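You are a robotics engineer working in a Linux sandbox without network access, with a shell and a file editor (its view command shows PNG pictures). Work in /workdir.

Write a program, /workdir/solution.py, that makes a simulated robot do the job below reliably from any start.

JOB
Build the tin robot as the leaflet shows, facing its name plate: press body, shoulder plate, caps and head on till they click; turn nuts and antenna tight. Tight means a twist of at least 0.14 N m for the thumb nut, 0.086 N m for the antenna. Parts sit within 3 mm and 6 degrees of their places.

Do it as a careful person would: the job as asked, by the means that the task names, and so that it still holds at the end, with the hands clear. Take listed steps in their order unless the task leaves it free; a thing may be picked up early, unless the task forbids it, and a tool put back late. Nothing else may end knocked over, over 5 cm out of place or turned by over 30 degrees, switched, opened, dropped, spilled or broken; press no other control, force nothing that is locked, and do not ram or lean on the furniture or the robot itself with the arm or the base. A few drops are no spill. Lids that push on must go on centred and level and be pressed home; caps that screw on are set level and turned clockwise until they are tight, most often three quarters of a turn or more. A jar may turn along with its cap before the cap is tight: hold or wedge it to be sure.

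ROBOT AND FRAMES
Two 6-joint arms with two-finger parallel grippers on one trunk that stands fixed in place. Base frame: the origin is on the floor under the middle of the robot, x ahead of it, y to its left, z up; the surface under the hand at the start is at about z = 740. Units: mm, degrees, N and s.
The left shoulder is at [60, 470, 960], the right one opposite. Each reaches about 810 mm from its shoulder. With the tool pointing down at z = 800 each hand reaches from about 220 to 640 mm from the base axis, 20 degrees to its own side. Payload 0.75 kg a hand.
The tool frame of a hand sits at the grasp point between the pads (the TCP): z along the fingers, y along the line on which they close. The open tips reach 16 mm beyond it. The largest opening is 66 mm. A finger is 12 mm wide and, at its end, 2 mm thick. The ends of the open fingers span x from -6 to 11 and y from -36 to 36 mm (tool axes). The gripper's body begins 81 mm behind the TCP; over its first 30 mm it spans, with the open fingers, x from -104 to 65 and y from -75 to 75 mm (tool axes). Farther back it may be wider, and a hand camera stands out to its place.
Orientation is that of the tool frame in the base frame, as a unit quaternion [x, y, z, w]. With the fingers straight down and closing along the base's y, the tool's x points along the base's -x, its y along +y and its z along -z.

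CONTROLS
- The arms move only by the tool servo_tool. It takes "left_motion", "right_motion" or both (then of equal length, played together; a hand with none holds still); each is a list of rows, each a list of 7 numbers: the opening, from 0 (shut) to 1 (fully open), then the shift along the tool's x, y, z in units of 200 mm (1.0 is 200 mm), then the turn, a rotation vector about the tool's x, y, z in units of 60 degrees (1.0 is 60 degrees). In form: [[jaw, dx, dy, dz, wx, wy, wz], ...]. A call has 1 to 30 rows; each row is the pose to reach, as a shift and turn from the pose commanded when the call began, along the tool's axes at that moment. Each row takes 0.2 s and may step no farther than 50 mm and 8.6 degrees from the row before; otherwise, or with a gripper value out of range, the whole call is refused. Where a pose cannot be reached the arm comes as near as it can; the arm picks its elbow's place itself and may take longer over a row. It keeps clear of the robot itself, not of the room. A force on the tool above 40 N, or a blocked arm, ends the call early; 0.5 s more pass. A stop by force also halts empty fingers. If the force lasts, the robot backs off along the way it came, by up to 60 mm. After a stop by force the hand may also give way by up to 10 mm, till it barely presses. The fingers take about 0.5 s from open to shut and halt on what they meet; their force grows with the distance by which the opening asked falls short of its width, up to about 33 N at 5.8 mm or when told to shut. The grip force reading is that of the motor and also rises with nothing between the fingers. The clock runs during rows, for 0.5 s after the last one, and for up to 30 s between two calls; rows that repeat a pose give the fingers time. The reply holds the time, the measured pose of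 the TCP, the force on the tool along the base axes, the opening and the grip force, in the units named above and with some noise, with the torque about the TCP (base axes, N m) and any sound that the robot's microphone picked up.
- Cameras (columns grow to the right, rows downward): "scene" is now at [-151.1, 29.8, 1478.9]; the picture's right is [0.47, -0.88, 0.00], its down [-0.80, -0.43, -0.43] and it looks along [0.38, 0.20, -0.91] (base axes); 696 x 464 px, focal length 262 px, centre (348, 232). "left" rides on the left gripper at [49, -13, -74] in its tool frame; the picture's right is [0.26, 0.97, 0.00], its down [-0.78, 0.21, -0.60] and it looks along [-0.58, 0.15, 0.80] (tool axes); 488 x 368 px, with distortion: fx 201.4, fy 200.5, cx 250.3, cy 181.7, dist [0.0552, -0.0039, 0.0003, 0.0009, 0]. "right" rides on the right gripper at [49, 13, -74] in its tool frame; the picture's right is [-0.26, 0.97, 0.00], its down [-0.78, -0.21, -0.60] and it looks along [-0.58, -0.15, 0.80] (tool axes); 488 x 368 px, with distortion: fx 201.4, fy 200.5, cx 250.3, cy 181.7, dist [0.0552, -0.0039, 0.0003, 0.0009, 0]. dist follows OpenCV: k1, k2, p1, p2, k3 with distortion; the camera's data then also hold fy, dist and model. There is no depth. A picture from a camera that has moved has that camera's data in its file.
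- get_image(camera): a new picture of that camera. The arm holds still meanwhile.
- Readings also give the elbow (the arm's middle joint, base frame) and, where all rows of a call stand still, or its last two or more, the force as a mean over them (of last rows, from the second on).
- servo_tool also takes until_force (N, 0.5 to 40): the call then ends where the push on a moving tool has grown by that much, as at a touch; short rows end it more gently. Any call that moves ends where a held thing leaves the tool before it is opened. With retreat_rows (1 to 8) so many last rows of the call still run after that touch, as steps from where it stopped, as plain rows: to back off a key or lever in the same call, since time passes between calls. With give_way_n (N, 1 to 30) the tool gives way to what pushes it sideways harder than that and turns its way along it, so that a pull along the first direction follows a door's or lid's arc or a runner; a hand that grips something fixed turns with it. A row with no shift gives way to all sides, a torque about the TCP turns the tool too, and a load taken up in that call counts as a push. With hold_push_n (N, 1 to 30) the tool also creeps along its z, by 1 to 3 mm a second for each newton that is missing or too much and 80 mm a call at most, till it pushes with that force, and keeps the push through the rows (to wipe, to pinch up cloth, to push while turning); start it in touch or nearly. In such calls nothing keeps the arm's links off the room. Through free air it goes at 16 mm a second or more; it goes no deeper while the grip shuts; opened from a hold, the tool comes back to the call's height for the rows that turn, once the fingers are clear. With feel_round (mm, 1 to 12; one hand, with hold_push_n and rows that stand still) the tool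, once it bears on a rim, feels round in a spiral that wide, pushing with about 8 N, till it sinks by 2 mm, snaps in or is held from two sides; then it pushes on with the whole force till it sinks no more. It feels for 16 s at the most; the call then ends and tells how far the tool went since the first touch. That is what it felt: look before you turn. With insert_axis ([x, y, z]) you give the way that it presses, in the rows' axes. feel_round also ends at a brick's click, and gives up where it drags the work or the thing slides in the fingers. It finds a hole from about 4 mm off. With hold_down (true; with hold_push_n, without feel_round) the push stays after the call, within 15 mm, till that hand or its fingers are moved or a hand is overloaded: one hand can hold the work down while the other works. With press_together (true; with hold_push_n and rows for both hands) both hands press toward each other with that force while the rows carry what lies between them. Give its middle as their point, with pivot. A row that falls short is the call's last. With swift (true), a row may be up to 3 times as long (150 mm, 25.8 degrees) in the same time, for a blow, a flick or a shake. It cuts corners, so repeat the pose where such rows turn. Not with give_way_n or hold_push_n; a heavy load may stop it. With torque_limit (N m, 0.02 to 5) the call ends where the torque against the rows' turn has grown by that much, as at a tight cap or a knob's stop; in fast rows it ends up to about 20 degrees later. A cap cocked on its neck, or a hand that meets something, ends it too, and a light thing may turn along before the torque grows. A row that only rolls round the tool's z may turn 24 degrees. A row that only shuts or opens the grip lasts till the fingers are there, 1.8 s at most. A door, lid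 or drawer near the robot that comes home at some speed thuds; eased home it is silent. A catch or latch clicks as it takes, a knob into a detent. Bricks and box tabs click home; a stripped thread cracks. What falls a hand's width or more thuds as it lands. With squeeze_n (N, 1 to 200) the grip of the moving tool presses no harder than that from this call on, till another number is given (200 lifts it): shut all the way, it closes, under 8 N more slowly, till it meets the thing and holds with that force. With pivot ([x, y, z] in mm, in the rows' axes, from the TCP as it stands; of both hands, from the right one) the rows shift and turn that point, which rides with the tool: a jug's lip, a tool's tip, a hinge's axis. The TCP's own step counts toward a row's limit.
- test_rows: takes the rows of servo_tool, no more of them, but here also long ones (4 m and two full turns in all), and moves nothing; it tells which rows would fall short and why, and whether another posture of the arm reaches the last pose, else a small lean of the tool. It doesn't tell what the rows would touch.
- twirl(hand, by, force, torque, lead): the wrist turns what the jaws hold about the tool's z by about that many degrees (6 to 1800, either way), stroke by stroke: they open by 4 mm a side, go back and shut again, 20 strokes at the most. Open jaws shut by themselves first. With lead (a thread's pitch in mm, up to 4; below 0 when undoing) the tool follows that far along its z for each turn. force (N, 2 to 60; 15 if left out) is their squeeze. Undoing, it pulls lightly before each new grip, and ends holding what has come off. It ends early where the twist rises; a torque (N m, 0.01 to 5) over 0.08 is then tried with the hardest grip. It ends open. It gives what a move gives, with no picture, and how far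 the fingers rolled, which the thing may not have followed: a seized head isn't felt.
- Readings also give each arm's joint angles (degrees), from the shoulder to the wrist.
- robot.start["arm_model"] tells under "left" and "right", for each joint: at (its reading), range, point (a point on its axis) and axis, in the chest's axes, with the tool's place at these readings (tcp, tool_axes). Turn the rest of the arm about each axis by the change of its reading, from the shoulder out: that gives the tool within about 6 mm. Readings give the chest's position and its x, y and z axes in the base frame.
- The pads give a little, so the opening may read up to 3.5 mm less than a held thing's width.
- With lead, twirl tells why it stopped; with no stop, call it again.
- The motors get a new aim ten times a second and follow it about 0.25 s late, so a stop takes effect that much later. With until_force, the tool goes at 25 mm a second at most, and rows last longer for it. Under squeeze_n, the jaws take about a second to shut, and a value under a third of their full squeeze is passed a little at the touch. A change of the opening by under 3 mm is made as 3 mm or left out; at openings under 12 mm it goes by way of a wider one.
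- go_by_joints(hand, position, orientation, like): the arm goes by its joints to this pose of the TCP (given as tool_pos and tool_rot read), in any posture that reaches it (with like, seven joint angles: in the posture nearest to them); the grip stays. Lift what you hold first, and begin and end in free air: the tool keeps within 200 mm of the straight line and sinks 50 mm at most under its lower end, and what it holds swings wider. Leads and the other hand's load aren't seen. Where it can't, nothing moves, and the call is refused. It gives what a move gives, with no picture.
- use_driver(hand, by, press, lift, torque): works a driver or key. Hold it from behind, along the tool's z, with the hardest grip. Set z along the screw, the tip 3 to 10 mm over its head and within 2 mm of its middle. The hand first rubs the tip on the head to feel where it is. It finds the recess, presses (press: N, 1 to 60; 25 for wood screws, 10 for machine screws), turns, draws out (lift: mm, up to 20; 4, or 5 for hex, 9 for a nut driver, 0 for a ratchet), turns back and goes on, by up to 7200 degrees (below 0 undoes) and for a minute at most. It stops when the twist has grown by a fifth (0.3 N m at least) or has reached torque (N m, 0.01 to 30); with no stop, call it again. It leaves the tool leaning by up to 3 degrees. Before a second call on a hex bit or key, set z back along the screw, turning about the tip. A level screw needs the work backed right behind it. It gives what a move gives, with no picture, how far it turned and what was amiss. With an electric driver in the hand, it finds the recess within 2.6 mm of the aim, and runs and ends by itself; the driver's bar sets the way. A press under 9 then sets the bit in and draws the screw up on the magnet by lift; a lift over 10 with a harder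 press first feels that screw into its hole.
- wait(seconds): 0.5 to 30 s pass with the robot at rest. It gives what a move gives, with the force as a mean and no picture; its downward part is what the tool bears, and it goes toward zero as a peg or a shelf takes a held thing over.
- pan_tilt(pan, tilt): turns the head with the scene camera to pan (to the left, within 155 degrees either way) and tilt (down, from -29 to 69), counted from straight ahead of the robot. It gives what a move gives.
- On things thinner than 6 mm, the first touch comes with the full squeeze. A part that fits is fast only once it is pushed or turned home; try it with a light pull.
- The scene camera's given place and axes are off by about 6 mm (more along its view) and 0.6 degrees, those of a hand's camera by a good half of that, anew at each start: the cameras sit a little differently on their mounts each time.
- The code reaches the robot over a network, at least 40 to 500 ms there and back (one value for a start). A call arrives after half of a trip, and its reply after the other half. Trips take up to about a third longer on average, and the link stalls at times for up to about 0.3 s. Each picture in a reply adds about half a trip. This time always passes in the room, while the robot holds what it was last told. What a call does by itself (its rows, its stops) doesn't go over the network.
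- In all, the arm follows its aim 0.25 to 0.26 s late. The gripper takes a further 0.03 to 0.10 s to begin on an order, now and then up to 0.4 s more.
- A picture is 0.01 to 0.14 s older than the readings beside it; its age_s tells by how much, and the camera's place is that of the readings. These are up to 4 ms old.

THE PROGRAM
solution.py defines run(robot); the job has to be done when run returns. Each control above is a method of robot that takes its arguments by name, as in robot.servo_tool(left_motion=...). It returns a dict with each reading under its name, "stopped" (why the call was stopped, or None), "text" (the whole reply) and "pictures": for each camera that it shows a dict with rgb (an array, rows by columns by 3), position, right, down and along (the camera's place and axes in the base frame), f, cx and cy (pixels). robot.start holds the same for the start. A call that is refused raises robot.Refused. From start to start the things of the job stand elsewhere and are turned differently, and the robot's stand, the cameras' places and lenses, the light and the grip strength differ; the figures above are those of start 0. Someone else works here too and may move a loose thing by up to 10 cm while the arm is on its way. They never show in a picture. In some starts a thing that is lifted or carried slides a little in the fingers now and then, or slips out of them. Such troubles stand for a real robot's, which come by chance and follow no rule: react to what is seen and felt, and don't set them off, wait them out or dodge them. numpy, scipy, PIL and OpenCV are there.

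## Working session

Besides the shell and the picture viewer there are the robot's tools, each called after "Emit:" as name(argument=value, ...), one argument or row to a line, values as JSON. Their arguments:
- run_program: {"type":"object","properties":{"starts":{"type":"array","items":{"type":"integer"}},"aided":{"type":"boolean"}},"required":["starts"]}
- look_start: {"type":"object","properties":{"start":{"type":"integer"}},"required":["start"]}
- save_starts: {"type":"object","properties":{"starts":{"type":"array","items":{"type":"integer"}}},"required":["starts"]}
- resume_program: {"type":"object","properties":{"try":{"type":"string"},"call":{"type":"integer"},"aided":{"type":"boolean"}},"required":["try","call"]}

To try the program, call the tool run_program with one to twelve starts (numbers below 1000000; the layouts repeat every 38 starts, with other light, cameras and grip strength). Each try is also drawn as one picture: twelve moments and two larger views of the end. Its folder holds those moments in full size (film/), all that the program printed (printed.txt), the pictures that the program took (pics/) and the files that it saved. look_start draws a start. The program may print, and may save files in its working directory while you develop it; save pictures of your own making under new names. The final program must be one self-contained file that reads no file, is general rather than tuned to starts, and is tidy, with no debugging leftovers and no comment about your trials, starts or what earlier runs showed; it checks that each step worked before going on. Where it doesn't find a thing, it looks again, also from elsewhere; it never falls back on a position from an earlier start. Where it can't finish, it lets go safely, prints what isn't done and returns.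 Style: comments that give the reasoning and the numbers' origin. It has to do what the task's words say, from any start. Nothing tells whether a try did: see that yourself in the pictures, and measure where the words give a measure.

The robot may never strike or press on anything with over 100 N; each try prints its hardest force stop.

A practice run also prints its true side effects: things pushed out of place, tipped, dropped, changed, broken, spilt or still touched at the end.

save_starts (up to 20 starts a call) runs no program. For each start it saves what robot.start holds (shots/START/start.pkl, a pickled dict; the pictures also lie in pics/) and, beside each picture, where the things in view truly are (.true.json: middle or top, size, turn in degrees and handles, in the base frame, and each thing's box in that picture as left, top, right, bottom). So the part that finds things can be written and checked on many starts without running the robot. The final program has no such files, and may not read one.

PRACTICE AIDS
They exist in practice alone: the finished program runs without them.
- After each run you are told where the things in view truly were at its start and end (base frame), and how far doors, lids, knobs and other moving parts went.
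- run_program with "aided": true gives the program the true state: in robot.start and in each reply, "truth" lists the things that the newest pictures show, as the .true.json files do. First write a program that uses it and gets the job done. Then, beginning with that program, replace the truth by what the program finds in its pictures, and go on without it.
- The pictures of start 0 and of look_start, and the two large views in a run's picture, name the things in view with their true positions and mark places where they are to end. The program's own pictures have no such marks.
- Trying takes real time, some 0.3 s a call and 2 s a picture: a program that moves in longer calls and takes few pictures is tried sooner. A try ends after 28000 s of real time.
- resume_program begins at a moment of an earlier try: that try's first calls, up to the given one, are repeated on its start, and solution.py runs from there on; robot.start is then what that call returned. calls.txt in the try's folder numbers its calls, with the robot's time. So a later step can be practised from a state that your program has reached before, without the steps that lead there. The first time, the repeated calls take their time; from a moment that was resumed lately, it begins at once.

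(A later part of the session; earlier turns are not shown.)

```bash
cd /workdir; cat src/d_kin.py src/e_arm.py
```

```text
# ---------------------------------------------------------------------------
# The arm's geometry, and how its true pose differs from its readings.
# ---------------------------------------------------------------------------

class Linkage:
    """Forward and inverse kinematics of one arm, with the lengths taken from robot.start['arm_model']."""

    def __init__(self, start, side):
        model = start['arm_model'][side]
        joints = [0, 1, 3, 4, 5, 6]     # The third entry is a joint that this arm doesn't have.
        points, at = np.array(model['point'])[joints], np.array(model['at'])[joints]
        self.limits = np.array(model['range'], float)[joints]
        self.sign = np.sign(model['axis'][0][2])
        self.shoulder = points[1] + [0, 0, round(start['chest position'][2], -1)]
        self.upper, self.fore, self.hand = np.linalg.norm(
            [points[2] - points[1], points[4] - points[2], model['tcp'] - points[4]], axis=1)
        upper = points[2] - points[1]
        self.kink = math.degrees(math.atan2(upper[:2] @ turn(Z, self.sign * at[0])[:2, 0], upper[2])) - at[1]

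    def frames(self, q):
        """The tool's pose, and the axes of the six joints with a point on each."""
        waist = turn(Z, self.sign * q[0])
        elbow = self.shoulder + (waist @ turn(Y, q[1] + self.kink))[:3, 2] * self.upper
        forearm = waist @ turn(Y, q[1] + q[2] - 90) @ turn(X, self.sign * q[3])
        wrist = elbow + forearm[:3, 0] * self.fore
        axes = forearm @ turn(Y, q[4] + 90) @ turn(Z, self.sign * q[5])
        return (pose(wrist + axes[:3, 2] * self.hand, axes),
                np.array([self.sign * Z, waist[:3, 1], waist[:3, 1], self.sign * forearm[:3, 0], forearm[:3, 1],
                          self.sign * axes[:3, 2]]),
                np.array([self.shoulder, self.shoulder, elbow, wrist, wrist, wrist]))

    def tool(self, q):
        return self.frames(q)[0]

    def slopes(self, q):
        """The tool's pose, and its step along its own axes for one degree of each joint."""
        T, axes, points = self.frames(q)
        R = T[:3, :3]
        return T, np.r_[R.T @ np.cross(axes, T[:3, 3] - points).T * RAD, R.T @ axes.T]

    def sag_and_drag(self, q):
        """How far each joint settles from its command under the arm's weight, and how far friction makes it trail.

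        Both are in degrees, and grow with the levers of the elbow, the wrist and the tool about the joint."""
        T, axes, points = self.frames(q)
        masses = np.array([points[2], points[3], T[:3, 3]])
        levers = np.cross(masses[None] - points[:, None], axes[:, None])[..., 2] / 300
        load, elbow_load = levers[1] @ [0.3, 0.5, 0.5], levers[2] @ [0, 0.5, 0.5]
        return (np.array([0, 0.69 * load + 0.05, 0.5 * elbow_load + 0.1, 1.1 * levers[3, 2], 0.5 * levers[4, 2] + 0.08, 0]),
                np.array([0.34, 0.3 + 0.33 * abs(load), 0.5, 0.17, 0.1, 0.26]))

    def solve(self, T):
        """The joint angles that reach the pose with the elbow up: one set for each way that the wrist can bend."""
        wrist = T[:3, 3] - T[:3, 2] * self.hand - self.shoulder
        span = np.linalg.norm(wrist)
        if not 60 < span < self.upper + self.fore - 1:
            return []
        lift = math.acos((self.upper ** 2 + span ** 2 - self.fore ** 2) / (2 * self.upper * span)) / RAD
        bend = math.acos((self.upper ** 2 + self.fore ** 2 - span ** 2) / (2 * self.upper * self.fore)) / RAD
        waist = heading(wrist)
        shoulder, elbow = angle_between(wrist, Z) - lift - self.kink, 180 - bend + self.kink
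        M = (turn(Z, waist) @ turn(Y, shoulder + elbow - 90))[:3, :3].T @ T[:3, :3]
        pitch = angle_between(M[:, 2], X)
        first, last = heading([-M[2, 2], M[1, 2]]), heading([M[0, 0] * -1, M[0, 1]])
        found = []
        for flip in (0, 180):
            found.append(wrap(np.array([self.sign * waist, shoulder, elbow, self.sign * (first + flip),
                                        -pitch if flip else pitch, self.sign * (last + flip)])))
        return sorted(found, key=lambda q: abs(q[3]))


class TrueTool:
    """The true pose of a tool, as a guess of 24 numbers: what the six joints' readings lack, how the arm's
    foot and the hand are off, and a small rest that holds only near the present posture."""

    SPREAD = [1, 1, 1, 3, 3, 3] + [8, 8, 8, 0.5, 0.5, 0.5] + [1, 1, 1, 0.4, 0.4, 0.4] + [0.6, 0.6, 0.6, 0.2, 0.2, 0.2]

    def __init__(self, linkage):
        self.linkage = linkage
        self.value = np.zeros(24)
        self.q = self.known = None

    def move(self, step):
        self.value = self.value + step

    def away_from(self, value):
        return self.value - value

    def at(self, q):
        """The true pose of the tool at these readings, and how it steps with the 24 numbers."""
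        T, by_joint = self.linkage.slopes(q + self.value[:6])
        foot = shift(*self.linkage.shoulder)
        T = foot @ from_step(self.value[6:12]) @ inv(foot) @ T @ from_step(self.value[12:18] + self.value[18:])
        return T, np.c_[by_joint, adjoint(inv(T) @ foot), np.eye(6), np.eye(6)]

    def link(self):
        if self.known is None or self.known[0] is not self.value or self.known[1] is not self.q:
            self.known = self.value, self.q, self.at(self.q)
        return self.known[2]

    def readings(self, T, margin=0.0):
        """The joint readings at which the true tool has this pose."""
        foot = shift(*self.linkage.shoulder)
        T = foot @ inv(from_step(self.value[6:12])) @ inv(foot) @ T @ inv(from_step(self.value[12:18] + self.value[18:]))
        found = [q - self.value[:6] for q in self.linkage.solve(T)]
        low, high = self.linkage.limits.T
        return [q for q in found if (q > low + margin).all() and (q < high - margin).all()]


# ---------------------------------------------------------------------------
# Moving an arm. Targets are true poses of the tool; the commands lead them by
# the joints' sag and friction.
# ---------------------------------------------------------------------------

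class Trouble(Exception):
    """A step did not go as meant; the message says what was seen or felt."""


def floats(values):
    return np.asarray(values, float).tolist()


def finger_balls():
    """Balls (x, y, z, radius) that fill the finger on the tool's +y side, with its pad at y = 0."""
    balls = []
    for z in (15.2, 12, 8, 3, -4, -13, -24, -37, -52, -70):
        t = min((16.2 - z) / 71.2, 1)
        inner, outer = 6.8 * t, 1.8 + 29.2 * t
        r = (outer - inner) / 2
        balls += [(x, inner + r, z, r) for x in np.linspace(-1.3 - 24.7 * t + r, 8.6 + 16 * t - r, 3)]
    return np.array(balls)


FINGER_BALLS = finger_balls()
# The rail, the large camera, the small camera and the motors, each about 5 mm over size.
PALM_BALLS = np.array([(x, y, -99, 24) for x in (-16, 16) for y in (-55, -28, 0, 28, 55)]
                      + [(-80, 0, -112, 36), (-48, 0, -128, 30), (52, -11, -84, 20), (52, 11, -84, 20),
                         (0, 0, -138, 42), (0, 0, -178, 42)], float)


def moved(T, balls):
    return np.c_[apply(T, balls[:, :3]), balls[:, 3]]


class Arm:
    ROW_SHIFT, ROW_TURN = 48.0, 8.2     # Just under what servo_tool allows a row.
    FULL, GIRTH = 66.0, 45.0            # The largest opening, and the radius of the arm's links.
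    # Degrees that each joint gives for 1 N m, from the torque that is read against the joints' lag.
    GIVE = np.array([0.17, 0.135, 0.14, 0.7, 0.7, 4.0])

    def __init__(self, robot, side, belief):
        self.robot, self.side, self.belief = robot, side, belief
        self.linkage = Linkage(robot.start, side)
        self.tool = belief.add(TrueTool(self.linkage), TrueTool.SPREAD)
        self.take(robot.start)
        self.picture = Picture(robot.start['pictures'][side])
        self.told_mount = inv(self.linkage.tool(self.q)) @ self.picture.read
        self.mount = belief.add(Guess(self.told_mount), [2.5, 2.5, 3.5, 0.3, 0.3, 0.3])
        self.jaw, self.held, self.other = self.FULL, None, None
        self.bias, self.clicks = np.zeros(6), 0
        self.lose_aim()

    @property
    def q(self):
        return self.tool.q

    @property
    def T(self):
        return self.tool.link()[0]

    def refine(self, q, read):
        """The joints are read to 0.1 degree, nearly 1 mm at the hand; the tool's pose tells them ten times finer."""
        T, slopes = self.linkage.slopes(q)
        q = q + np.linalg.solve(slopes.T @ slopes + 0.1 * np.eye(6), slopes.T @ to_step(inv(T) @ read))
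        if self.q is not None:
            keep = np.r_[np.ones(18), np.full(6, math.exp(-np.abs(q - self.q).sum() / 150 - 0.002))]
            self.tool.value = self.tool.value * keep
            self.belief.loosen(self.tool, TrueTool.SPREAD * np.sqrt(1 - keep ** 2), keep)
        self.tool.q = q

    def take(self, reply):
        """Takes over the readings of a reply."""
        own = {key[len(self.side) + 1:]: value for key, value in reply.items() if key.startswith(self.side + '_')}
        self.refine(np.delete(own['joint angles'], 2), pose(own['tool_pos'], Rotation.from_quat(own['tool_rot']).as_matrix()))
        self.opening, self.grip_force = own['opening'], own['gripper_force']
        self.force = np.array(own.get('mean force', own['contact_force']), float)
        self.twist = -self.T[:3, 2] @ own['ft_torque']      # Positive where something resists a clockwise roll.

    def call(self, control, **arguments):
        try:
            reply = getattr(self.robot, control)(**arguments)
        except self.robot.Refused as refusal:
            raise Trouble('%s was refused: %s' % (control, refusal))
        self.take(reply)
        self.other.take(reply)
        self.text = reply['text']
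        self.clicks += 'heard' in self.text and any(sound in self.text.split('heard')[1] for sound in ('snap', 'click'))
        self.stopped = reply['stopped'] or next((key for key in reply if 'out of reach' in key), None)

    def shoot(self):
        self.picture = Picture(self.robot.get_image(camera=self.side)['pictures'][self.side], self.picture.table_tint)
        self.refine(self.q, self.picture.read @ inv(self.told_mount))
        return self.picture

    def balls(self, q=None, opening=None):
        """Balls that fill the arm; those of the fingers come first."""
        q = self.q if q is None else q
        T, _, points = self.linkage.frames(q + self.tool.value[:6])
        finger = FINGER_BALLS + [0, (self.opening if opening is None else opening) / 2, 0, 0]
        links = np.r_[np.linspace(points[3], points[2], 7), np.linspace(points[2], points[1], 5)[1:3]]
        return np.r_[moved(self.tool.at(q)[0], np.r_[finger, finger * [1, -1, 1, 1], PALM_BALLS]),
                     np.c_[links, np.full(len(links), self.GIRTH)]]

    def posture(self, T, near=None, spare=4.0):
        """The readings for a true pose, or None. The wrist stays bent one way, clear of its dead point,
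        and the elbow keeps 16 degrees of bend; `spare` degrees are left to the joints' limits."""
        found = [q for q in self.tool.readings(T, spare) if q[4] > 4 + 2 * spare and abs(q[3]) < 110
                 and q[2] - self.linkage.kink > 8 + 2 * spare]
        return found[0] if found and (near is None or np.abs(found[0] - near).max() < 60) else None

    def line(self, poses, step, near):
        """Readings along straight lines through true poses, `step` mm apart."""
        path = [near]
        for A, B in zip([poses[0]] + poses, poses):
            span = to_step(inv(A) @ B)
            n = math.ceil(max(np.linalg.norm(span[:3]) / step, np.linalg.norm(span[3:]) / min(6, 1 + step / 3), 1))
            for k in range(1, n + 1):
                path.append(self.posture(blend(A, B, k / n), path[-1], 0.5))
                if path[-1] is None:
                    raise Trouble('a straight move is out of reach of the %s arm' % self.side)
        return path[1:]

    def command(self, q, lean):
        """The command that brings the joints to rest at q, when they come from the sides that `lean` tells."""
        sag, drag = self.linkage.sag_and_drag(q)
        return q - sag + lean * drag - self.bias

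    def lose_aim(self):
        """After a call that set its own course, the command is taken to be where the arm would rest."""
        self.lean, self.sure = np.zeros(6), False
        self.aim = self.command(self.q, self.lean)

    def regain_aim(self):
        """Rows count from the last command, which a move by the joints makes known again. In free air only."""
        T = self.linkage.tool(self.aim)
        self.call('go_by_joints', hand=self.side, position=floats(T[:3, 3]), like=floats(np.insert(self.aim, 2, 0)),
                  orientation=floats(Rotation.from_matrix(T[:3, :3]).as_quat()))
        self.sure = not self.stopped

    def split(self, aims):
        """Puts in as many commands as it takes to keep each step within the limits of a row."""
        out, last = [], self.aim
        for aim in aims:
            n = 1
            while True:
                between = np.linspace(last, aim, n + 1)
                poses = [self.linkage.tool(q) for q in between]
                steps = np.array([to_step(inv(A) @ B) for A, B in zip(poses, poses[1:])])
                excess = max(np.linalg.norm(steps[:, :3], axis=1).max() / self.ROW_SHIFT,
                             np.linalg.norm(steps[:, 3:], axis=1).max() / self.ROW_TURN)
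                if excess <= 1:
                    break
                n = max(n + 1, int(n * excess))
            out += list(between[1:])
            last = aim
        return out

    def play(self, aims, jaw=None, **options):
        """Sends rows through these commands, with the opening in mm. Any early end is a Trouble."""
        self.jaw = self.jaw if jaw is None else min(jaw, self.FULL)
        aims = self.split(aims)
        while aims:
            start = inv(self.linkage.tool(self.aim))
            steps = np.array([to_step(start @ self.linkage.tool(aim)) for aim in aims[:30]])
            # A rotation vector wraps round at 180 degrees, so a call ends before that.
            steps = steps[np.logical_and.accumulate(np.linalg.norm(steps[:, 3:], axis=1) < 170)]
            rows = np.c_[np.full(len(steps), self.jaw / self.FULL), steps / np.repeat([200, 60], 3)]
            self.call('servo_tool', **{self.side + '_motion': floats(rows)}, **options)
            self.aim, aims = aims[len(rows) - 1], aims[len(rows):]
            note_joints(self)
            if self.stopped:
                self.lose_aim()
                raise Trouble('the %s arm was stopped: %s' % (self.side, self.stopped))

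    def lead(self, path, last):
        """The commands that draw the joints along a path of readings; a joint that hardly moves keeps its lean."""
        aims = []
        for q in path:
            moving = np.abs(q - last) > 0.15
            self.lean, last = np.where(moving, np.sign(q - last), self.lean), np.where(moving, q, last)
            aims.append(self.command(q, self.lean))
        return aims

    def glide(self, *poses, step=20.0, jaw=None):
        """Moves along straight lines."""
        self.play(self.lead(self.line([self.T, *poses], step, self.q)[1:], self.q), jaw)

    def land(self, start, end, step, jaw=None, free=True):
        """Moves from `start` to `end` so that it arrives within a millimetre.

        A joint stops anywhere within its band of friction, unless it is drawn there from a known side.
        So every joint is first wound back beyond that band. A landing in free air also teaches the bias."""
        path = self.line([start, end], step, self.q)
        travel = path[-1] - path[0]
        self.lean = np.where(np.abs(travel) > [0.5, 0.1, 0.1, 0.5, 0.5, 0.5], np.sign(travel), [1, 1, 1, 1, 0, 1])
        back = self.command(path[0], -self.lean) - self.lean * np.maximum(0.3 - 0.3 * np.abs(travel), 0)
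        self.play([back, back] + [self.command(q, self.lean) for q in path[1:]], jaw)
        if free and self.sure:
            self.bias += 0.3 * np.clip(self.q - path[-1], -0.4, 0.4)

    def bend(self, force):
        """What to add to the command for the tool to push with this force (N, base axes) and in no other way."""
        T, axes, points = self.linkage.frames(self.q)
        return self.GIVE * (np.cross(axes, T[:3, 3] - points) @ force) / 1000

    def grip(self, jaw, **options):
        self.play([self.aim], jaw, **options)

    def roll(self, by, rate, **options):
        """Turns the wrist alone, clockwise by so many degrees, `rate` to a row. Returns whether it was stopped."""
        count = max(math.ceil(abs(by) / rate), 1)
        rows = [[self.jaw / self.FULL, 0, 0, 0, 0, 0, float(by * k / count / 60)] for k in range(1, count + 1)]
        self.call('servo_tool', **{self.side + '_motion': rows}, **options)
        self.aim = self.aim + [0, 0, 0, 0, 0, by * self.linkage.sign]
        if self.stopped:
            self.lose_aim()
        return bool(self.stopped)
```

```bash
cd /workdir; cat src/f_scene.py; cat resume.py; cat sm.sh; cat o.sh
```

```text
# ---------------------------------------------------------------------------
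# What the program knows of the table, and how the arms move over it.
# ---------------------------------------------------------------------------

def downward(point, yaw=0.0, pitch=0.0):
    """A tool pointing down with its camera behind it as it faces `yaw`; `pitch` swings the fingers ahead."""
    return shift(*point) @ turn(Z, yaw) @ turn(Y, 180 - pitch)


def raised(T, height):
    return shift(0, 0, height) @ T


class Part:
    """A thing on the table, in a hand or in its place; its chain leads from the base frame to it."""

    def __init__(self, kind):
        self.kind, self.shape = kind, SHAPES[kind]
        self.guess, self.links = None, []       # It has no guess while it is missing.
        self.host = None                        # The part or arm that it rides on.
        self.built = kind == 'stand'
        self.ups = RESTS[kind][:1]              # Which of its directions may be upward.

    @property
    def chain(self):
        host = self.host
        return ([] if host is None else [host.tool] if isinstance(host, Arm) else host.chain) + self.links

    @property
    def root(self):
        return self.host.root if isinstance(self.host, Part) else self

    @property
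    def T(self):
        return follow(self.chain)[0]

    @property
    def centre(self):
        return apply(self.T, self.shape.centre)


class Scene:
    def __init__(self, robot):
        self.robot, self.belief = robot, Belief()
        self.left, self.right = self.arms = [Arm(robot, side, self.belief) for side in ('left', 'right')]
        self.left.other, self.right.other = self.right, self.left
        self.fixtures = [(np.eye(4), DECK)]     # The poses and shapes of what is only in the way.
        self.table = None                       # The outline of the table's top, as far as it was seen.
        self.kit = [Part(kind) for kind in SHAPES for _ in range(2 if kind in TWINS else 1)]
        for part in self.kit:
            if part.kind in RACKED:
                self.put(part, self.first('rack'), shift(*RACKED[part.kind]), [1, 0.5, 0.5, 2, 1, 1])
        for arm in self.arms:
            self.belief.fit(self.fingers(arm, arm, 1.0), (14, 8, 4, 2))

    @property
    def parts(self):
        """The parts whose places are known."""
        return [part for part in self.kit if part.root.guess]

    def first(self, kind):
        return next(part for part in self.kit if part.kind == kind)

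    def put(self, part, host, T, spread, about=None):
        """Gives the part a new guess: T in the frame of its host, which is a part, an arm or None for the table.

        The spread counts along the host's axes, and its turns are about the part's middle or the point `about`."""
        self.forget(part)
        middle = shift(*(apply(T, part.shape.centre) if about is None else about))
        part.guess = self.belief.add(Guess(middle), spread)
        part.host, part.links = host, [part.guess, inv(middle) @ T]
        if host in self.arms:
            host.held = part

    def lay(self, part, T, slack=3.0, spin=4.0):
        self.put(part, None, T, [slack, slack, 0.15, 0.1, 0.1, spin])
        part.ups = [T[2, :3]]

    def forget(self, part):
        self.belief.drop(part.guess)
        if part.host in self.arms:
            part.host.held = None
        part.guess, part.links, part.host = None, [], None

    def lose(self, part):
        """A part that fell or was struck may lie any way up."""
        self.forget(part)
        part.ups = RESTS[part.kind]

    # Looking.

    def fingers(self, viewer, arm, weight=0.0):
        chain = [Back(viewer.mount)] + ([] if arm is viewer else [Back(viewer.tool), arm.tool])
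        return [Sighting(viewer.picture, FINGERS[s], chain + [shift(0, s * arm.opening / 2, 0)], weight) for s in BOTH]

    def sightings(self, viewer, wanted):
        """The wanted parts as the viewer's last picture should show them, followed by all that may hide them."""
        eye = [Back(viewer.mount), Back(viewer.tool)]
        found = [Sighting(viewer.picture, part.shape, eye + part.chain) for part in wanted]
        found += [Sighting(viewer.picture, part.shape, eye + part.chain, 0.0) for part in self.parts if part not in wanted]
        found += [Sighting(viewer.picture, PALM, eye + [viewer.other.tool], 0.0)]
        return found + self.fingers(viewer, viewer) + self.fingers(viewer, viewer.other)

    def snap(self, viewer, parts, reach):
        """Shifts the guesses so that the parts cover the right colours, up to `reach` pixels away."""
        sightings = self.sightings(viewer, parts)
        offset, _ = best_shift(sightings, reach)
        first = sightings[0]
        chain = first.chain + [shift(*first.shape.centre)]
        T, cov = follow(chain)[0], self.belief.cov
        ray = viewer.picture.rays(viewer.picture.project(T[:3, 3]) + offset)[0]
        self.belief.pin(chain, pose(ray * np.linalg.norm(T[:3, 3]), T), [1.5, 1.5, 1.5, 99, 99, 99])
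        self.belief.cov = cov

    def fit(self, viewers, parts, reaches=(6, 3, 2), search=0):
        """Fits the parts to the viewers' last pictures. Returns the share of each part's edges that was found.

        A part that isn't found must not bend the calibration, so the fit is then made again without it."""
        saved = self.belief.save()
        if search:
            self.snap(viewers[0], parts, search)
        views = [self.sightings(viewer, parts) for viewer in viewers]
        jump = self.belief.fit([s for view in views for s in view], reaches)
        seen = {part: sum(view[k].seen for view in views) for k, part in enumerate(parts)}
        found = {part: sum(view[k].seen * view[k].support for view in views) / max(seen[part], 8)
                 for k, part in enumerate(parts)}
        note_fit(self, viewers, views, parts, found, seen, jump)
        self.hidden = [part for part in parts if seen[part] < 8]
        good = [part for part in parts if found[part] > FOUND or part in self.hidden]
        if len(good) < len(parts):
            self.belief.restore(saved)
            if good:
                self.belief.fit([s for viewer in viewers for s in self.sightings(viewer, good)], reaches)
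        return found

    def look(self, viewers, parts, **how):
        for viewer in viewers:
            viewer.shoot()
        return self.fit(viewers, parts, **how)

    def aimed(self, arm, point, axes, distance, spot=(0, -0.2)):
        """The tool's pose with these axes that has the point in view just beyond the fingertips."""
        return pose(point - axes[:3, :3] @ apply(arm.mount.value, unit([*spot, 1]) * distance), axes)

    # Keeping clear.

    def obstacles(self, skip=()):
        return [(part.T, part.shape) for part in self.parts
                if part not in skip and not isinstance(part.host, Arm)] + self.fixtures

    def load(self, arm):
        """The balls of what the arm holds, in the tool's axes."""
        return moved(inv(arm.T) @ arm.held.T, arm.held.shape.balls) if arm.held else np.zeros((0, 4))

    def gaps(self, arm, balls, obstacles, others=None):
        """How far each ball is from the table, the obstacles, the arm's own foot and the other arm (up to 30 mm)."""
        P, r = balls[:, :3], balls[:, 3]
        gaps = np.minimum(P[:, 2] - TABLE_Z - r, 30)
        for T, shape in obstacles:
            gaps = np.minimum(gaps, shape.gaps(apply(inv(T), P), r))
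        foot = np.linalg.norm(P[:, :2] - arm.linkage.shoulder[:2], axis=1) - r - 110
        gaps = np.minimum(gaps, np.where(r < Arm.GIRTH, np.maximum(foot, P[:, 2] - r - arm.linkage.shoulder[2] - 50), 30))
        if others is None:
            others = np.r_[arm.other.balls(), moved(arm.other.T, self.load(arm.other))]
        if len(others):
            # The robot refuses moves that bring its arms within some 20 mm of each other.
            gaps = np.minimum(gaps, (cdist(P, others[:, :3]) - others[:, 3]).min(1) - r - 20)
        return gaps

    def free(self, arm, corners, obstacles, margin, ends=(0, -1)):
        """Whether a path of readings keeps the margin clear of everything, or as much as its given ends allow."""
        path = [corners[0]]
        for a, b in zip(corners, corners[1:]):
            path += list(np.linspace(a, b, 2 + int((np.abs(b - a) * [10, 10, 7, 4, 4, 2]).sum() / 14))[1:])
        load, opening = self.load(arm), max(arm.opening, arm.jaw)
        balls = np.array([np.r_[arm.balls(q, opening), moved(arm.tool.at(q)[0], load)] for q in path])
        gaps = self.gaps(arm, balls.reshape(-1, 4), obstacles).reshape(len(path), -1)
        wanted = np.full(gaps.shape, margin)
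        for end in ends:
            away = np.linalg.norm(balls[..., :3] - balls[end, :, :3], axis=2)
            wanted = np.minimum(wanted, gaps[end].min() - 1.5 + 0.12 * away)
        return (gaps >= wanted).all()

    def exits(self, arm, q, height, obstacles, margin):
        """Yields free ways from q up to a height: straight up, toward the shoulder or out to a side."""
        T = arm.tool.at(q)[0]
        inward = heading(arm.linkage.shoulder - T[:3, 3])
        for angle, length in ((0, 0), (0, 50), (90, 60), (-90, 60), (180, 60), (0, 120), (60, 130), (-60, 130), (0, 220)):
            aside = shift(*(turn(Z, inward + angle)[:3, 0] * length))
            low, top = (arm.posture(aside @ raised(T, max(z - T[2, 3], 0)), q, 1.0) for z in (0, height))
            for way in ([q, top], [q, low, top]):
                if all(p is not None for p in way) and self.free(arm, way, obstacles, margin, [0]):
                    yield way
                    break

    def route(self, arm, goal):
        """The lowest free path: a part that slips has the least way to fall."""
        obstacles = self.obstacles()
        for margin in (15.0, 7.0):
            if self.free(arm, [arm.q, goal], obstacles, margin):
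                return [goal]
            for height in (815, 860, 910, 970, 1040, 1120):
                ups, downs = (list(islice(self.exits(arm, q, height, obstacles, margin), 3)) for q in (arm.q, goal))
                for up, down in product(ups, downs):
                    if self.free(arm, [up[-1], down[-1]], obstacles, margin):
                        return up[1:] + down[::-1]
        return None

    def travel(self, arm, goal, jaw=None):
        """Takes the arm through free air to these readings; the other arm makes way if need be."""
        if goal is None:
            raise Trouble('a place is out of reach of the %s arm' % arm.side)
        if not arm.sure:
            arm.regain_aim()
        corners = self.route(arm, goal)
        if corners is None and not self.parked(arm.other) and not arm.other.held:
            self.park(arm.other)
            corners = self.route(arm, goal)
        if corners is None:
            raise Trouble('no free way was found for the %s arm' % arm.side)
        aims, last = [], arm.q
        for q in corners:
            if np.abs(q - last).max() > 0.2 or q is goal:
                # The arm follows 0.25 s late; a repeated row keeps it from cutting the corner.
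                aims += arm.lead([q], last) * (1 if q is goal else 2)
                last = q
        arm.play(aims, jaw)

    def rest_posture(self, arm):
        """High up and on the arm's own side, with the wrist rolled as it is."""
        inward = -np.sign(arm.linkage.shoulder[1])
        return np.array([arm.linkage.sign * inward * 10, -12, 100, 0, 85, arm.q[5]])

    def parked(self, arm):
        return np.abs(arm.q - self.rest_posture(arm)).max() < 4

    def park(self, arm):
        if not self.parked(arm):
            goal = self.rest_posture(arm)
            if self.route(arm, goal) is None:
                raise Trouble('the %s arm has no free way out' % arm.side)
            self.travel(arm, goal)

    def watch(self, viewer, point, subjects, worker_postures=()):
        """Brings the viewer's camera to where it sees the most of the subjects from the side, clear of the other arm."""
        worker, obstacles = viewer.other, self.obstacles()
        others = np.concatenate([worker.balls(q) for q in [worker.q, *worker_postures]]
                                + [moved(worker.T, self.load(worker))])
        facing = heading(point - viewer.linkage.shoulder)
        sightings = [s for s in self.sightings(viewer, subjects) if s.chain[1:2] and isinstance(s.chain[1], Back)]
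        places = [follow(s.chain[2:])[0] for s in sightings]
        own, options = self.fingers(viewer, viewer), []
        for yaw in facing + np.arange(-75, 76, 15):
            for pitch in (45, 30, 15, 60):
                for distance in (190, 215, 240, 280):
                    T = self.aimed(viewer, point, downward(point, yaw, pitch), distance)
                    q = viewer.posture(T)
                    if q is None or self.gaps(viewer, viewer.balls(q), obstacles, others).min() < 12:
                        continue
                    for s, place in zip(sightings, places):
                        s.chain = [inv(T @ viewer.mount.value) @ place]
                    lay_out(sightings + own, 5)
                    merit = np.sqrt([s.weights.sum() for s in sightings[:len(subjects)]]).prod() ** (1 / len(subjects))
                    options.append((merit * (1 - np.abs(q - viewer.q).sum() / 3000), q))
                    break
        for _, q in sorted(options, key=lambda option: -option[0])[:4]:
            if self.route(viewer, q) is not None:
                self.travel(viewer, q, Arm.FULL)
                return True
        return False
sc=load('052_start1/ck_510.pkl',robot)
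step=sc.steps[10]; step.part=p=sc.first('panel'); arm=sc.left
sc.fetch(p,sc.final_grasps(step))
sc.travel(arm,arm.posture(downward((540,380,790),20)@turn(X,35))); arm.grip(40); sc.lose(p)
try: sc.attempt(sc.carry_out,step)
except Trouble as e: print(e)
note_stage(sc,'end'); sc.finish(); report(sc)
#!/bin/bash
# summary of a batch
for d in /workdir/runs/$1_start*; do echo "== $(basename $d) $(grep -c 'CHECKPOINT done' $d/out.txt) steps; scrubs $(grep -c ' scrub 0.50' $d/out.txt) moves $(grep -c ' move ' $d/out.txt) real $(grep 'CHECKPOINT end' $d/out.txt | awk '{print $NF}')"
grep -h "TROUBLE\|EXCEPTION\| gone \|too wide\|nudged\|hunch\|shadowed\|REFUSED\|thud\|crack" $d/out.txt | sed 's/  */ /g; s/ real [0-9]*//; s/CHECKPOINT //' | cut -c1-130 | head -${2:-12}; grep -h "could not\|not clearly\|Giving" $d/printed.txt | cut -c1-100; [ -f $d/final.json ] && python /workdir/fin.py 2.3 $d | cut -c1-300; done
#!/bin/bash
# print the log of the last (or given) run, compactly
d=${1:-$(ls -d /workdir/runs/*/ | tail -1)}
sed 's/ [a-z]* 0.00\/0//g; s/  */ /g' $d/out.txt | awk '{k=$1" "$2; if ($2=="fit" && k==p) {n++} else {if(n) print "   (+" n " fits)"; n=0; print}; p=k}' | cut -c1-${2:-170}
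```

```bash
cd /workdir; for s in 1 3 5; do echo == $s; grep -n "held antenna" -A70 runs/054_start$s/out.txt | grep -v "fit " | cut -c1-220 | tail -48; done
```

```text
== 1
939-886   stroke 2.96 [-0.04  0.13  1.5 ] 16.60 -134.72 0.08 False
941-892   stroke 1.89 [0.46 0.8  0.24] 17.20 -135.11 0.10 False
943-898   stroke 1.58 [1.13 0.88 0.34] 16.40 -134.85 0.08 False
945-904   stroke 0.83 [ 2.68  1.76 -2.38] 16.40 -135.21 0.10 False
947-910   >> servo_tool stopped in row 6 (left hand): the held thing left the tool; the commanded pose is now the measured one
948-910   stroke 1.02 [-6.52 -5.52  1.03] 1.60 76.68 0.01 True
949-912   twist 0.12 74.07 73.60
950-913   twist 0.13 71.11 70.60
951-914   twist 0.16 68.10 67.60
952-915   twist 0.08 65.27 64.60
953-916   twist 0.11 62.27 61.60
954-917   >> servo_tool stopped in row 2 (left hand): the held thing left the tool; the commanded pose is now the measured one
955-917   twist 0.01 59.03 58.95
956-918   twist 0.12 56.44 55.95
957-919   twist 0.14 53.58 52.95
958-920   twist 0.11 50.69 49.95
960-927   >> servo_tool stopped in row 7 (left hand): the held thing left the tool; the commanded pose is now the measured one
961-927   stroke -0.10 [-6.39 -4.06  0.94] 0.00 68.42 0.07 True
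962-929   twist 0.10 65.84 65.34
963-930   twist 0.11 62.76 62.34
964-931   twist 0.11 59.73 59.34
965-932   twist 0.08 56.73 56.34
966-933   twist 0.06 54.00 53.34
967-934   twist 0.08 51.06 50.34
968-935   twist 0.10 48.02 47.34
969-936   twist 0.09 44.93 44.34
970-937   twist 0.13 41.84 41.34
972-944   >> servo_tool stopped in row 5 (left hand): the held thing left the tool; the commanded pose is now the measured one
973-944   stroke -0.19 [-4.86 -3.97  2.03] 1.20 86.38 0.10 True
974-946   twist 0.14 83.87 83.30
975-947   twist 0.14 80.65 80.30
976-948   twist 0.12 77.71 77.30
977-949   twist 0.17 74.92 74.30
978-950   >> servo_tool stopped in row 2 (left hand): the held thing left the tool; the commanded pose is now the measured one
979-950   twist 0.03 71.93 71.85
980-951   twist 0.05 69.19 68.85
981-952   twist 0.07 66.42 65.85
982-953   twist 0.07 63.14 62.85
983-954   twist 0.07 60.48 59.85
985-961   >> servo_tool stopped in row 4 (left hand): the held thing left the tool; the commanded pose is now the measured one
986-961   stroke -0.20 [-3.47 -4.7   2.13] 0.00 111.48 0.06 True
987-963   twist 0.08 108.70 108.40
988-964   twist 0.08 105.78 105.40
989-965   twist 0.08 102.34 102.40
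990-966   twist 0.09 100.05 99.40
991-967   twist 0.08 96.98 96.40
992-968   twist 0.07 93.82 93.40
993-969   twist 0.08 90.99 90.40
== 3
857:860 CHECKPOINT held antenna real 3368
859-862   in hand [ 0.17 -0.1   0.64 -0.17 -0.47  0.24] 16.60
861-866   in hand [ 0.18 -0.07  0.47 -0.12 -0.59  0.38] 16.60
862-866   lined up 13.57 [0.14 0.13 0.   0.01 0.29 0.09] [0.29 0.22 0.4  0.35 0.47 1.11]
863-867   peck depth 3.5 push 3.0 [-0.06  0.16  0.   -0.11 -0.2   0.06] [0. 0. 0.]
864-868   slid 2.50 2.60 [-0.19  0.12  0.   -0.04 -0.05  0.16] 3.60
866-870   in hand [ 0.13 -0.09  0.77 -0.2  -0.82  0.52] 16.30
867-870   in place 2.77 [-0.    0.1   0.   -0.04  0.14  0.26]
869-877   stroke 3.16 [ 0.61  0.93 -0.12] 17.40 -135.03 0.06 False
871-883   stroke 2.32 [-0.74  1.71 -0.57] 16.30 -134.76 0.05 False
873-889   stroke 1.88 [0.52 1.28 0.39] 17.00 -135.47 0.08 False
875-895   >> servo_tool stopped in row 19 (left hand): the held thing left the tool; the commanded pose is now the measured one
876-895   stroke 1.04 [5.99 3.27 1.79] 2.20 -135.21 -0.03 True
877-897   twist 0.14 -137.75 -138.32
878-898   twist 0.08 -140.79 -141.32
879-899   twist 0.08 -143.75 -144.32
880-900   twist 0.06 -146.67 -147.32
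881-901   twist 0.09 -149.96 -150.32
882-902   twist 0.10 -152.51 -153.32
883-903   twist 0.09 -155.86 -156.32
884-904   twist 0.17 -158.69 -159.32
885-905   twist 0.22 -161.41 -162.32
887-912   >> servo_tool stopped in row 10 (left hand): the held thing left the tool; the commanded pose is now the measured one
888-912   stroke -0.04 [-2.56 -0.89  1.33] 0.00 12.75 0.09 True
889-914   twist 0.09 10.26 9.64
890-915   twist 0.09 7.12 6.64
891-916   twist 0.10 4.18 3.64
892-917   twist 0.08 1.26 0.64
893-918   twist 0.08 -2.05 -2.36
894-919   twist 0.07 -5.01 -5.36
895-920   twist 0.09 -7.93 -8.36
896-921   twist 0.07 -10.73 -11.36
897-922   twist 0.09 -13.67 -14.36
899-929   >> servo_tool stopped in row 7 (left hand): the torque grew by the amount asked; the commanded pose is now the measured one
900-929   stroke -0.96 [0.52 1.08 0.24] 17.00 84.07 -0.06 True
901-931   twist 0.27 82.09 80.96
902-932   twist 0.25 79.46 77.96
903-934 CHECKPOINT done antenna real 3904
904-934    truth []
906-937 placed head 0.74 1.14 [-0.11 -0.3   0.    0.78  0.12 -3.99]
907-940   nudged head 1.14 [-0.11 -0.3   0.    0.78  0.12 -3.99] [-1.7  0.1  7.1]
909-943 placed head 0.74 1.66 [-0.3  -0.49  0.    0.42 -0.12  0.9 ]
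911-944 placed arm 0.74 0.76 [-1.13 -0.26  0.    0.98  0.31 -1.26]
913-945 placed arm 0.76 0.56 [ 1.15 -0.41  0.    1.03 -0.35 -0.23]
914-948 CHECKPOINT end real 3951
== 5
976:890 CHECKPOINT held antenna real 3012
978-892   in hand [-0.82  0.3  -0.44  0.13 -0.49  0.3 ] 16.00
980-896   in hand [-0.76  0.32 -0.44  0.13 -0.61  0.43] 16.00
981-896   lined up 12.85 [ 0.01 -0.12  0.   -0.3  -0.03  0.2 ] [0.28 0.21 0.44 0.31 0.46 1.09]
982-897   peck depth 5.1 push 3.4 [-0.11 -1.06  0.   -0.18 -0.04  0.09] [0. 0. 0.]
983-898   slid 2.50 2.33 [ 0.17 -0.99  0.   -0.12  0.07  0.1 ] -2.72
985-900   in hand [-0.88  0.47 -0.38  0.3  -0.5   0.46] 16.00
986-900   in place 2.58 [ 0.36 -0.32  0.   -0.25 -0.05  0.2 ]
988-907   stroke 3.21 [-0.08  0.77 -0.28] 17.20 -134.62 0.10 False
990-913   stroke 2.18 [-0.27  0.77 -1.36] 16.40 -135.24 0.07 False
992-919   stroke 1.50 [-0.71  1.3  -1.19] 16.80 -134.81 0.08 False
994-925   stroke 0.84 [ 2.79  2.04 -0.44] 15.20 -135.07 0.10 False
996-931   >> servo_tool stopped in row 8 (left hand): the held thing left the tool; the commanded pose is now the measured one
997-931   stroke 0.90 [-3.39 -4.63  0.07] 0.40 51.42 0.10 True
998-933   twist 0.20 49.05 48.36
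999-934   twist 0.20 45.72 45.36
1000-935   twist 0.27 43.20 42.36
1001-937 CHECKPOINT done antenna real 3319
1002-937    truth []
1004-940 placed head 0.74 0.80 [-0.13  0.44  0.   -2.65  1.06 -1.74]
1006-941 placed arm 0.77 0.64 [-1.69 -0.38  0.    0.93 -0.38  0.35]
1008-942 placed arm 0.71 0.81 [ 0.96 -0.82  0.    0.83 -0.28 -0.19]
1009-945 CHECKPOINT end real 3333
```

```bash
cd /workdir; grep -l -i "crack" runs/*/log.txt runs/*/printed.txt 2>/dev/null | head; for s in 1 3 5; do echo == $s; awk '/held nut/{f=1} /held body/{f=0} f' runs/054_start$s/out.txt | grep "stroke\|twist\|>>" | cut -c1-110 | sed 's/; the commanded.*//; s/servo_tool stopped//' | head -32; done
```

```text
== 1
234   stroke 5.19 [ 0.62  0.28 -0.92] 17.80 -134.50 0.11 False
240   stroke 4.52 [-0.58  0.13 -1.61] 19.00 -134.88 0.08 False
246   stroke 3.83 [-0.34  0.54 -2.76] 17.80 -134.96 0.11 False
252   stroke 3.00 [-0.24  0.4  -1.11] 18.80 -135.00 0.12 False
258   stroke 2.30 [1.49 0.49 0.19] 18.80 -134.75 0.09 False
264   stroke 1.33 [ 1.02  0.29 -0.81] 17.60 -134.79 0.13 False
270   stroke 0.67 [-0.67  0.31  0.29] 18.80 -135.13 0.12 False
276   >>  in row 6 (left hand): the torque grew by the amount asked
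276   stroke -0.02 [ 1.59  1.74 -2.67] 17.80 87.96 -0.24 True
278   twist 0.19 86.83 84.97
279   twist 0.22 84.01 81.97
280   twist 0.33 80.87 78.97
322   stroke 4.95 [ 0.1  -0.66  1.62] 17.80 -134.12 0.09 False
328   stroke 5.31 [-2.73  3.17 -2.34] 18.80 -135.55 0.11 False
334   stroke 4.80 [0.67 0.36 0.47] 18.80 -134.91 0.11 False
340   stroke 4.04 [ 1.8   0.12 -1.07] 17.60 -134.78 0.11 False
346   stroke 3.37 [ 1.1  -0.01 -1.04] 18.80 -134.76 0.07 False
352   stroke 2.49 [-2.34  0.92 -0.48] 17.80 -134.99 0.14 False
358   stroke 1.78 [-0.16  0.3  -0.78] 18.80 -134.99 0.04 False
364   stroke 1.01 [-0.84  0.27 -0.47] 18.80 -135.20 0.08 False
370   >>  in row 11 (left hand): the torque grew by the amount asked
370   stroke 0.17 [-0.72  0.45  0.68] 18.00 19.24 -0.14 True
372   twist 0.37 17.92 16.24
373   twist 0.38 14.77 13.24
== 3
266   stroke 6.27 [ 1.29  1.53 -0.53] 17.80 -133.79 0.03 False
272   stroke 5.18 [-2.6   1.82 -1.05] 19.20 -134.54 0.14 False
278   stroke 4.35 [-0.47  0.88 -0.84] 17.80 -135.19 0.06 False
284   stroke 3.78 [1.79 1.88 0.29] 18.10 -135.02 0.02 False
290   stroke 2.78 [1.71 1.98 0.07] 17.80 -134.86 0.03 False
296   stroke 1.82 [ 1.67  1.26 -0.93] 18.50 -134.55 0.04 False
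302   stroke 1.18 [ 0.53  1.39 -0.05] 18.90 -134.50 0.05 False
308   >>  in row 6 (left hand): the torque grew by the amount asked
308   stroke 0.18 [ 0.19 -0.2   0.03] 17.80 95.29 -0.14 True
310   twist 0.18 93.56 92.28
311   twist 0.26 91.03 89.28
312   twist 0.27 88.09 86.28
339   stroke 6.14 [ 0.24  1.12 -0.09] 17.80 -134.27 0.04 False
345   stroke 5.37 [ 0.    0.71 -0.97] 18.90 -135.14 0.08 False
351   stroke 4.44 [ 1.26  1.35 -0.06] 17.80 -134.63 0.15 False
357   stroke 3.72 [ 1.37  1.57 -0.36] 17.80 -134.32 0.06 False
363   stroke 2.51 [ 0.97  1.09 -0.26] 18.90 -134.70 0.04 False
369   stroke 1.95 [1.05 1.12 0.44] 17.80 -134.58 0.04 False
375   stroke 1.01 [0.43 0.98 0.8 ] 18.90 -134.97 0.10 False
381   >>  in row 7 (left hand): the torque grew by the amount asked
381   stroke 0.47 [0.97 0.89 0.67] 17.80 76.53 -0.19 True
383   twist 0.31 75.27 73.48
384   twist 0.29 72.15 70.48
== 5
296   stroke 6.27 [-1.54  0.83 -0.79] 18.80 -135.19 0.07 False
302   stroke 5.95 [-0.07  0.64 -1.09] 19.20 -135.49 0.04 False
308   stroke 5.20 [-1.29  0.85 -1.77] 17.60 -135.46 0.12 False
314   stroke 4.39 [-1.45  1.17 -1.83] 18.80 -135.61 0.11 False
320   stroke 3.51 [ 2.16  1.47 -0.56] 17.60 -135.38 0.15 False
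326   stroke 2.72 [ 0.18  1.3  -0.66] 18.00 -135.25 0.11 False
332   stroke 1.89 [-1.98  1.62 -1.05] 19.20 -135.45 0.08 False
338   >>  in row 10 (left hand): the torque grew by the amount asked
338   stroke 1.13 [-1.17  0.11 -0.41] 18.00 23.77 -0.15 True
340   twist 0.37 22.32 20.51
341   twist 0.37 19.46 17.51
368   stroke 6.49 [-0.62  0.49  0.28] 18.00 -135.51 0.10 False
374   stroke 5.80 [-0.07  0.7  -0.19] 19.20 -134.87 0.10 False
380   stroke 5.01 [-0.54  0.25 -1.1 ] 17.60 -134.84 0.07 False
386   stroke 4.16 [-1.25  0.24 -0.22] 18.80 -134.66 0.09 False
392   stroke 3.38 [-1.    0.62 -0.52] 19.20 -134.97 0.10 False
398   stroke 2.62 [-0.58  0.59 -0.61] 17.60 -135.18 0.07 False
404   stroke 1.71 [ 0.53  0.85 -0.39] 18.40 -134.71 0.08 False
410   >>  in row 11 (left hand): the torque grew by the amount asked
410   stroke 0.89 [ 0.36 -0.16 -0.21] 17.60 19.65 -0.23 True
412   twist 0.23 18.30 16.46
413   twist 0.31 15.24 13.46
```

```bash
cd /workdir; ls runs/054_start5/ | tr '\n' ' ' | cut -c1-600; echo; ls runs/054_start5/pics | tail -14 | tr '\n' ' '; grep -n "twirl" runs/*/log.txt | cut -c1-200 | head -20
```

```text
calls.txt ck_10.pkl ck_104.pkl ck_106.pkl ck_12.pkl ck_14.pkl ck_140.pkl ck_147.pkl ck_16.pkl ck_166.pkl ck_173.pkl ck_18.pkl ck_20.pkl ck_200.pkl ck_207.pkl ck_22.pkl ck_225.pkl ck_232.pkl ck_248.pkl ck_25.pkl ck_255.pkl ck_27.pkl ck_271.pkl ck_278.pkl ck_29.pkl ck_31.pkl ck_33.pkl ck_343.pkl ck_35.pkl ck_351.pkl ck_37.pkl ck_39.pkl ck_415.pkl ck_42.pkl ck_423.pkl ck_429.pkl ck_437.pkl ck_439.pkl ck_44.pkl ck_445.pkl ck_451.pkl ck_459.pkl ck_461.pkl ck_478.pkl ck_496.pkl ck_503.pkl ck_520.pkl ck_527.pkl ck_548.pkl ck_555.pkl ck_574.pkl ck_581.pkl ck_600.pkl ck_620.pkl ck_637.pkl ck_657.pkl ck

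973_left.json 973_left.png 979_left.json 979_left.png 991_left.json 991_left.png 992_left.json 992_left.png 993_left.json 993_left.png 997_scene.json 997_scene.png 999_left.json 999_left.png runs/023_start4/log.txt:127:#189 twirl {'hand': 'left', 'by': 360, 'force': 15, 'torque': 0.18, 'lead': 1.0} real 157.1
runs/023_start4/log.txt:154:#191 twirl {'hand': 'left', 'by': 360, 'force': 15, 'torque': 0.18, 'lead': 1.0} real 144.2
runs/023_start4/log.txt:182:#193 twirl {'hand': 'left', 'by': 360, 'force': 15, 'torque': 0.18, 'lead': 1.0} real 9.2
```

```bash
cd /workdir; ls runs/054_start1 | grep -v "^ck_\|^ov_"; tail -22 runs/054_start1/out.txt | cut -c1-170; cat fin.py; for s in 1 3 5; do python fin.py 1.5 runs/054_start$s | cut -c1-900; done; grep -n "placed arm\|nudged arm" runs/054_start1/out.txt
```

```text
calls.txt
film
film.png
final.json
joints.txt
log.txt
out.txt
pics
printed.txt
solution.py
1083   twist 0.07 76.44 75.53
1084   twist 0.09 73.05 72.53
1085   twist 0.06 70.55 69.53
1086   twist 0.05 67.23 66.53
1087   twist 0.11 64.61 63.53
1088   twist 0.04 61.35 60.53
1089   twist 0.10 58.60 57.53
1090   twist 0.04 55.52 54.53
1094     fit l head 0.69/94 body 0.00/0 shoulder 0.79/92 arm 0.30/64 arm 0.36/4 ring 0.00/0 crown 0.84/30 antenna 0.41/86 jump 7.2
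1097   >> servo_tool stopped in row 3 (left hand): the torque grew by the amount asked; the commanded pose is now the measured one
1097   stroke 1.45 [-0.61  0.29  2.42] 16.60 126.58 -0.09 True
1099   twist 0.30 125.09 123.50
1100   twist 0.33 122.13 120.50
1102 CHECKPOINT done antenna real 4583
1102    truth [[1.7, 4.0, 221.2, 0.4, -2.9, -165.0]]
1105     fit l head 0.74/102 shoulder 0.83/79 stand 0.85/31 hip 0.00/0 body 0.00/0 motor 0.00/0 key 0.07/0 panel 0.00/0 arm 0.36/15 arm 0.75/55 cap 0.85/14 cap 0.85/32 ri
1105 placed head 0.74 0.90 [ 0.51  0.02  0.    0.89  0.14 -3.43]
1106     fit l arm 0.77/56 shoulder 0.85/77 stand 0.87/10 hip 0.00/0 body 0.00/0 motor 0.00/0 key 0.06/0 panel 0.00/0 cap 0.86/32 ring 0.00/0 head 0.75/102 jump 1.4
1106 placed arm 0.77 0.96 [-0.88 -0.19  0.    1.44 -0.25 -0.35]
1107     fit l arm 0.79/17 shoulder 0.85/78 stand 0.17/1 hip 0.00/0 body 0.00/0 motor 0.00/0 panel 0.00/0 cap 0.85/14 ring 0.00/0 head 0.75/103 jump 2.8
1107 placed arm 0.79 0.20 [-0.93 -0.51  0.    1.21  0.41  5.04]
1110 CHECKPOINT end real 4596
from xp import *
def check(d):
    "errors of the built robot from final.json: worst part by distance and by angle"
    F=json.load(open(d+'/final.json')); st=[truth_pose(t)[1] for t in F if t['name']=='robot stand']
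    if not st: return 'no stand'
    st=st[0]; places={'stand':st}; out=[]
    for k,h,seat,*_ in STEPS:
        G_=places[k]=places[h]@shift(*seat); c=apply(G_,SHAPES[k].centre)
        C=[t for t in F if NAME.get(t['name'])==k]
        if not C: out.append((k,None,None,None)); continue
        t=min(C,key=lambda t:np.linalg.norm(t['centre']-c)); e=(t['centre']-c)@st[:3,:3]; rep=REPEAT.get(k,360)
        a=0 if rep==ROUND else wrap((t['yaw']-heading(st[:3,0]))*360/rep)*rep/360
        out.append((k,e,a,t['tilt']))
    return out
if __name__=='__main__':
  for d in sys.argv[2:]:
    o=check(d)
    print(d[-11:].strip('/'),o if isinstance(o,str) else ' | '.join('%s unseen'%k if e is None else '%s %s y%d t%d'%(k,e.round(1),a,t) for k,e,a,t in o if e is None or np.linalg.norm(e)>float(sys.argv[1]) or abs(a)>2.5 or t>2.5))
054_start1 leg [45.1 -0.3  0.2] y0 t0 | nut unseen | nut unseen | motor unseen | key [ 1.8 -0.2 -0.8] y0 t3 | panel unseen | arm [ 4.  -1.2  1. ] y5 t1 | arm [-1.2 -1.1  1. ] y0 t1 | cap [ 2.1 -0.2  1.3] y0 t0 | cap [-0.9  0.2  1.3] y0 t0 | head [ 0.9 -0.4  2.5] y-4 t2 | crown [ 1.5 -1.2  2.3] y0 t2 | antenna [ 1.5 -1.2  2.3] y0 t2
054_start3 leg [-44.   -0.9   0.2] y0 t0 | nut unseen | nut unseen | motor unseen | key [-1.5 -0.6 -0.8] y0 t3 | shoulder [-1.  -0.7  1. ] y0 t0 | arm [ 1.2 -1.9  1. ] y0 t1 | arm [-2.6 -1.8  1. ] y-2 t1 | cap [-1.3 -0.3  1.3] y0 t0 | head [-1.  -0.7  2.5] y0 t1 | crown [-1.8 -1.2  2.3] y0 t1 | antenna unseen
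054_start5 nut unseen | nut unseen | motor unseen | key [ 0.6 -0.9 -0.8] y0 t3 | arm [ 1.6 -1.9  1. ] y0 t1 | arm [-0.3 -1.1  1. ] y0 t1 | cap [ 2.2 -1.   1.3] y0 t0 | ring [ 0.8 -0.1  1.5] y0 t2 | head unseen | crown [2.1 1.8 1.3] y0 t4 | antenna unseen
653:600 placed arm 0.76 0.71 [ 0.45 -0.35  0.    0.33  0.11 -0.06]
727:636 placed arm 0.79 0.43 [-0.59  0.01  0.    0.18 -0.01  0.04]
1092:1106 placed arm 0.77 0.96 [-0.88 -0.19  0.    1.44 -0.25 -0.35]
1094:1107 placed arm 0.79 0.20 [-0.93 -0.51  0.    1.21  0.41  5.04]
```

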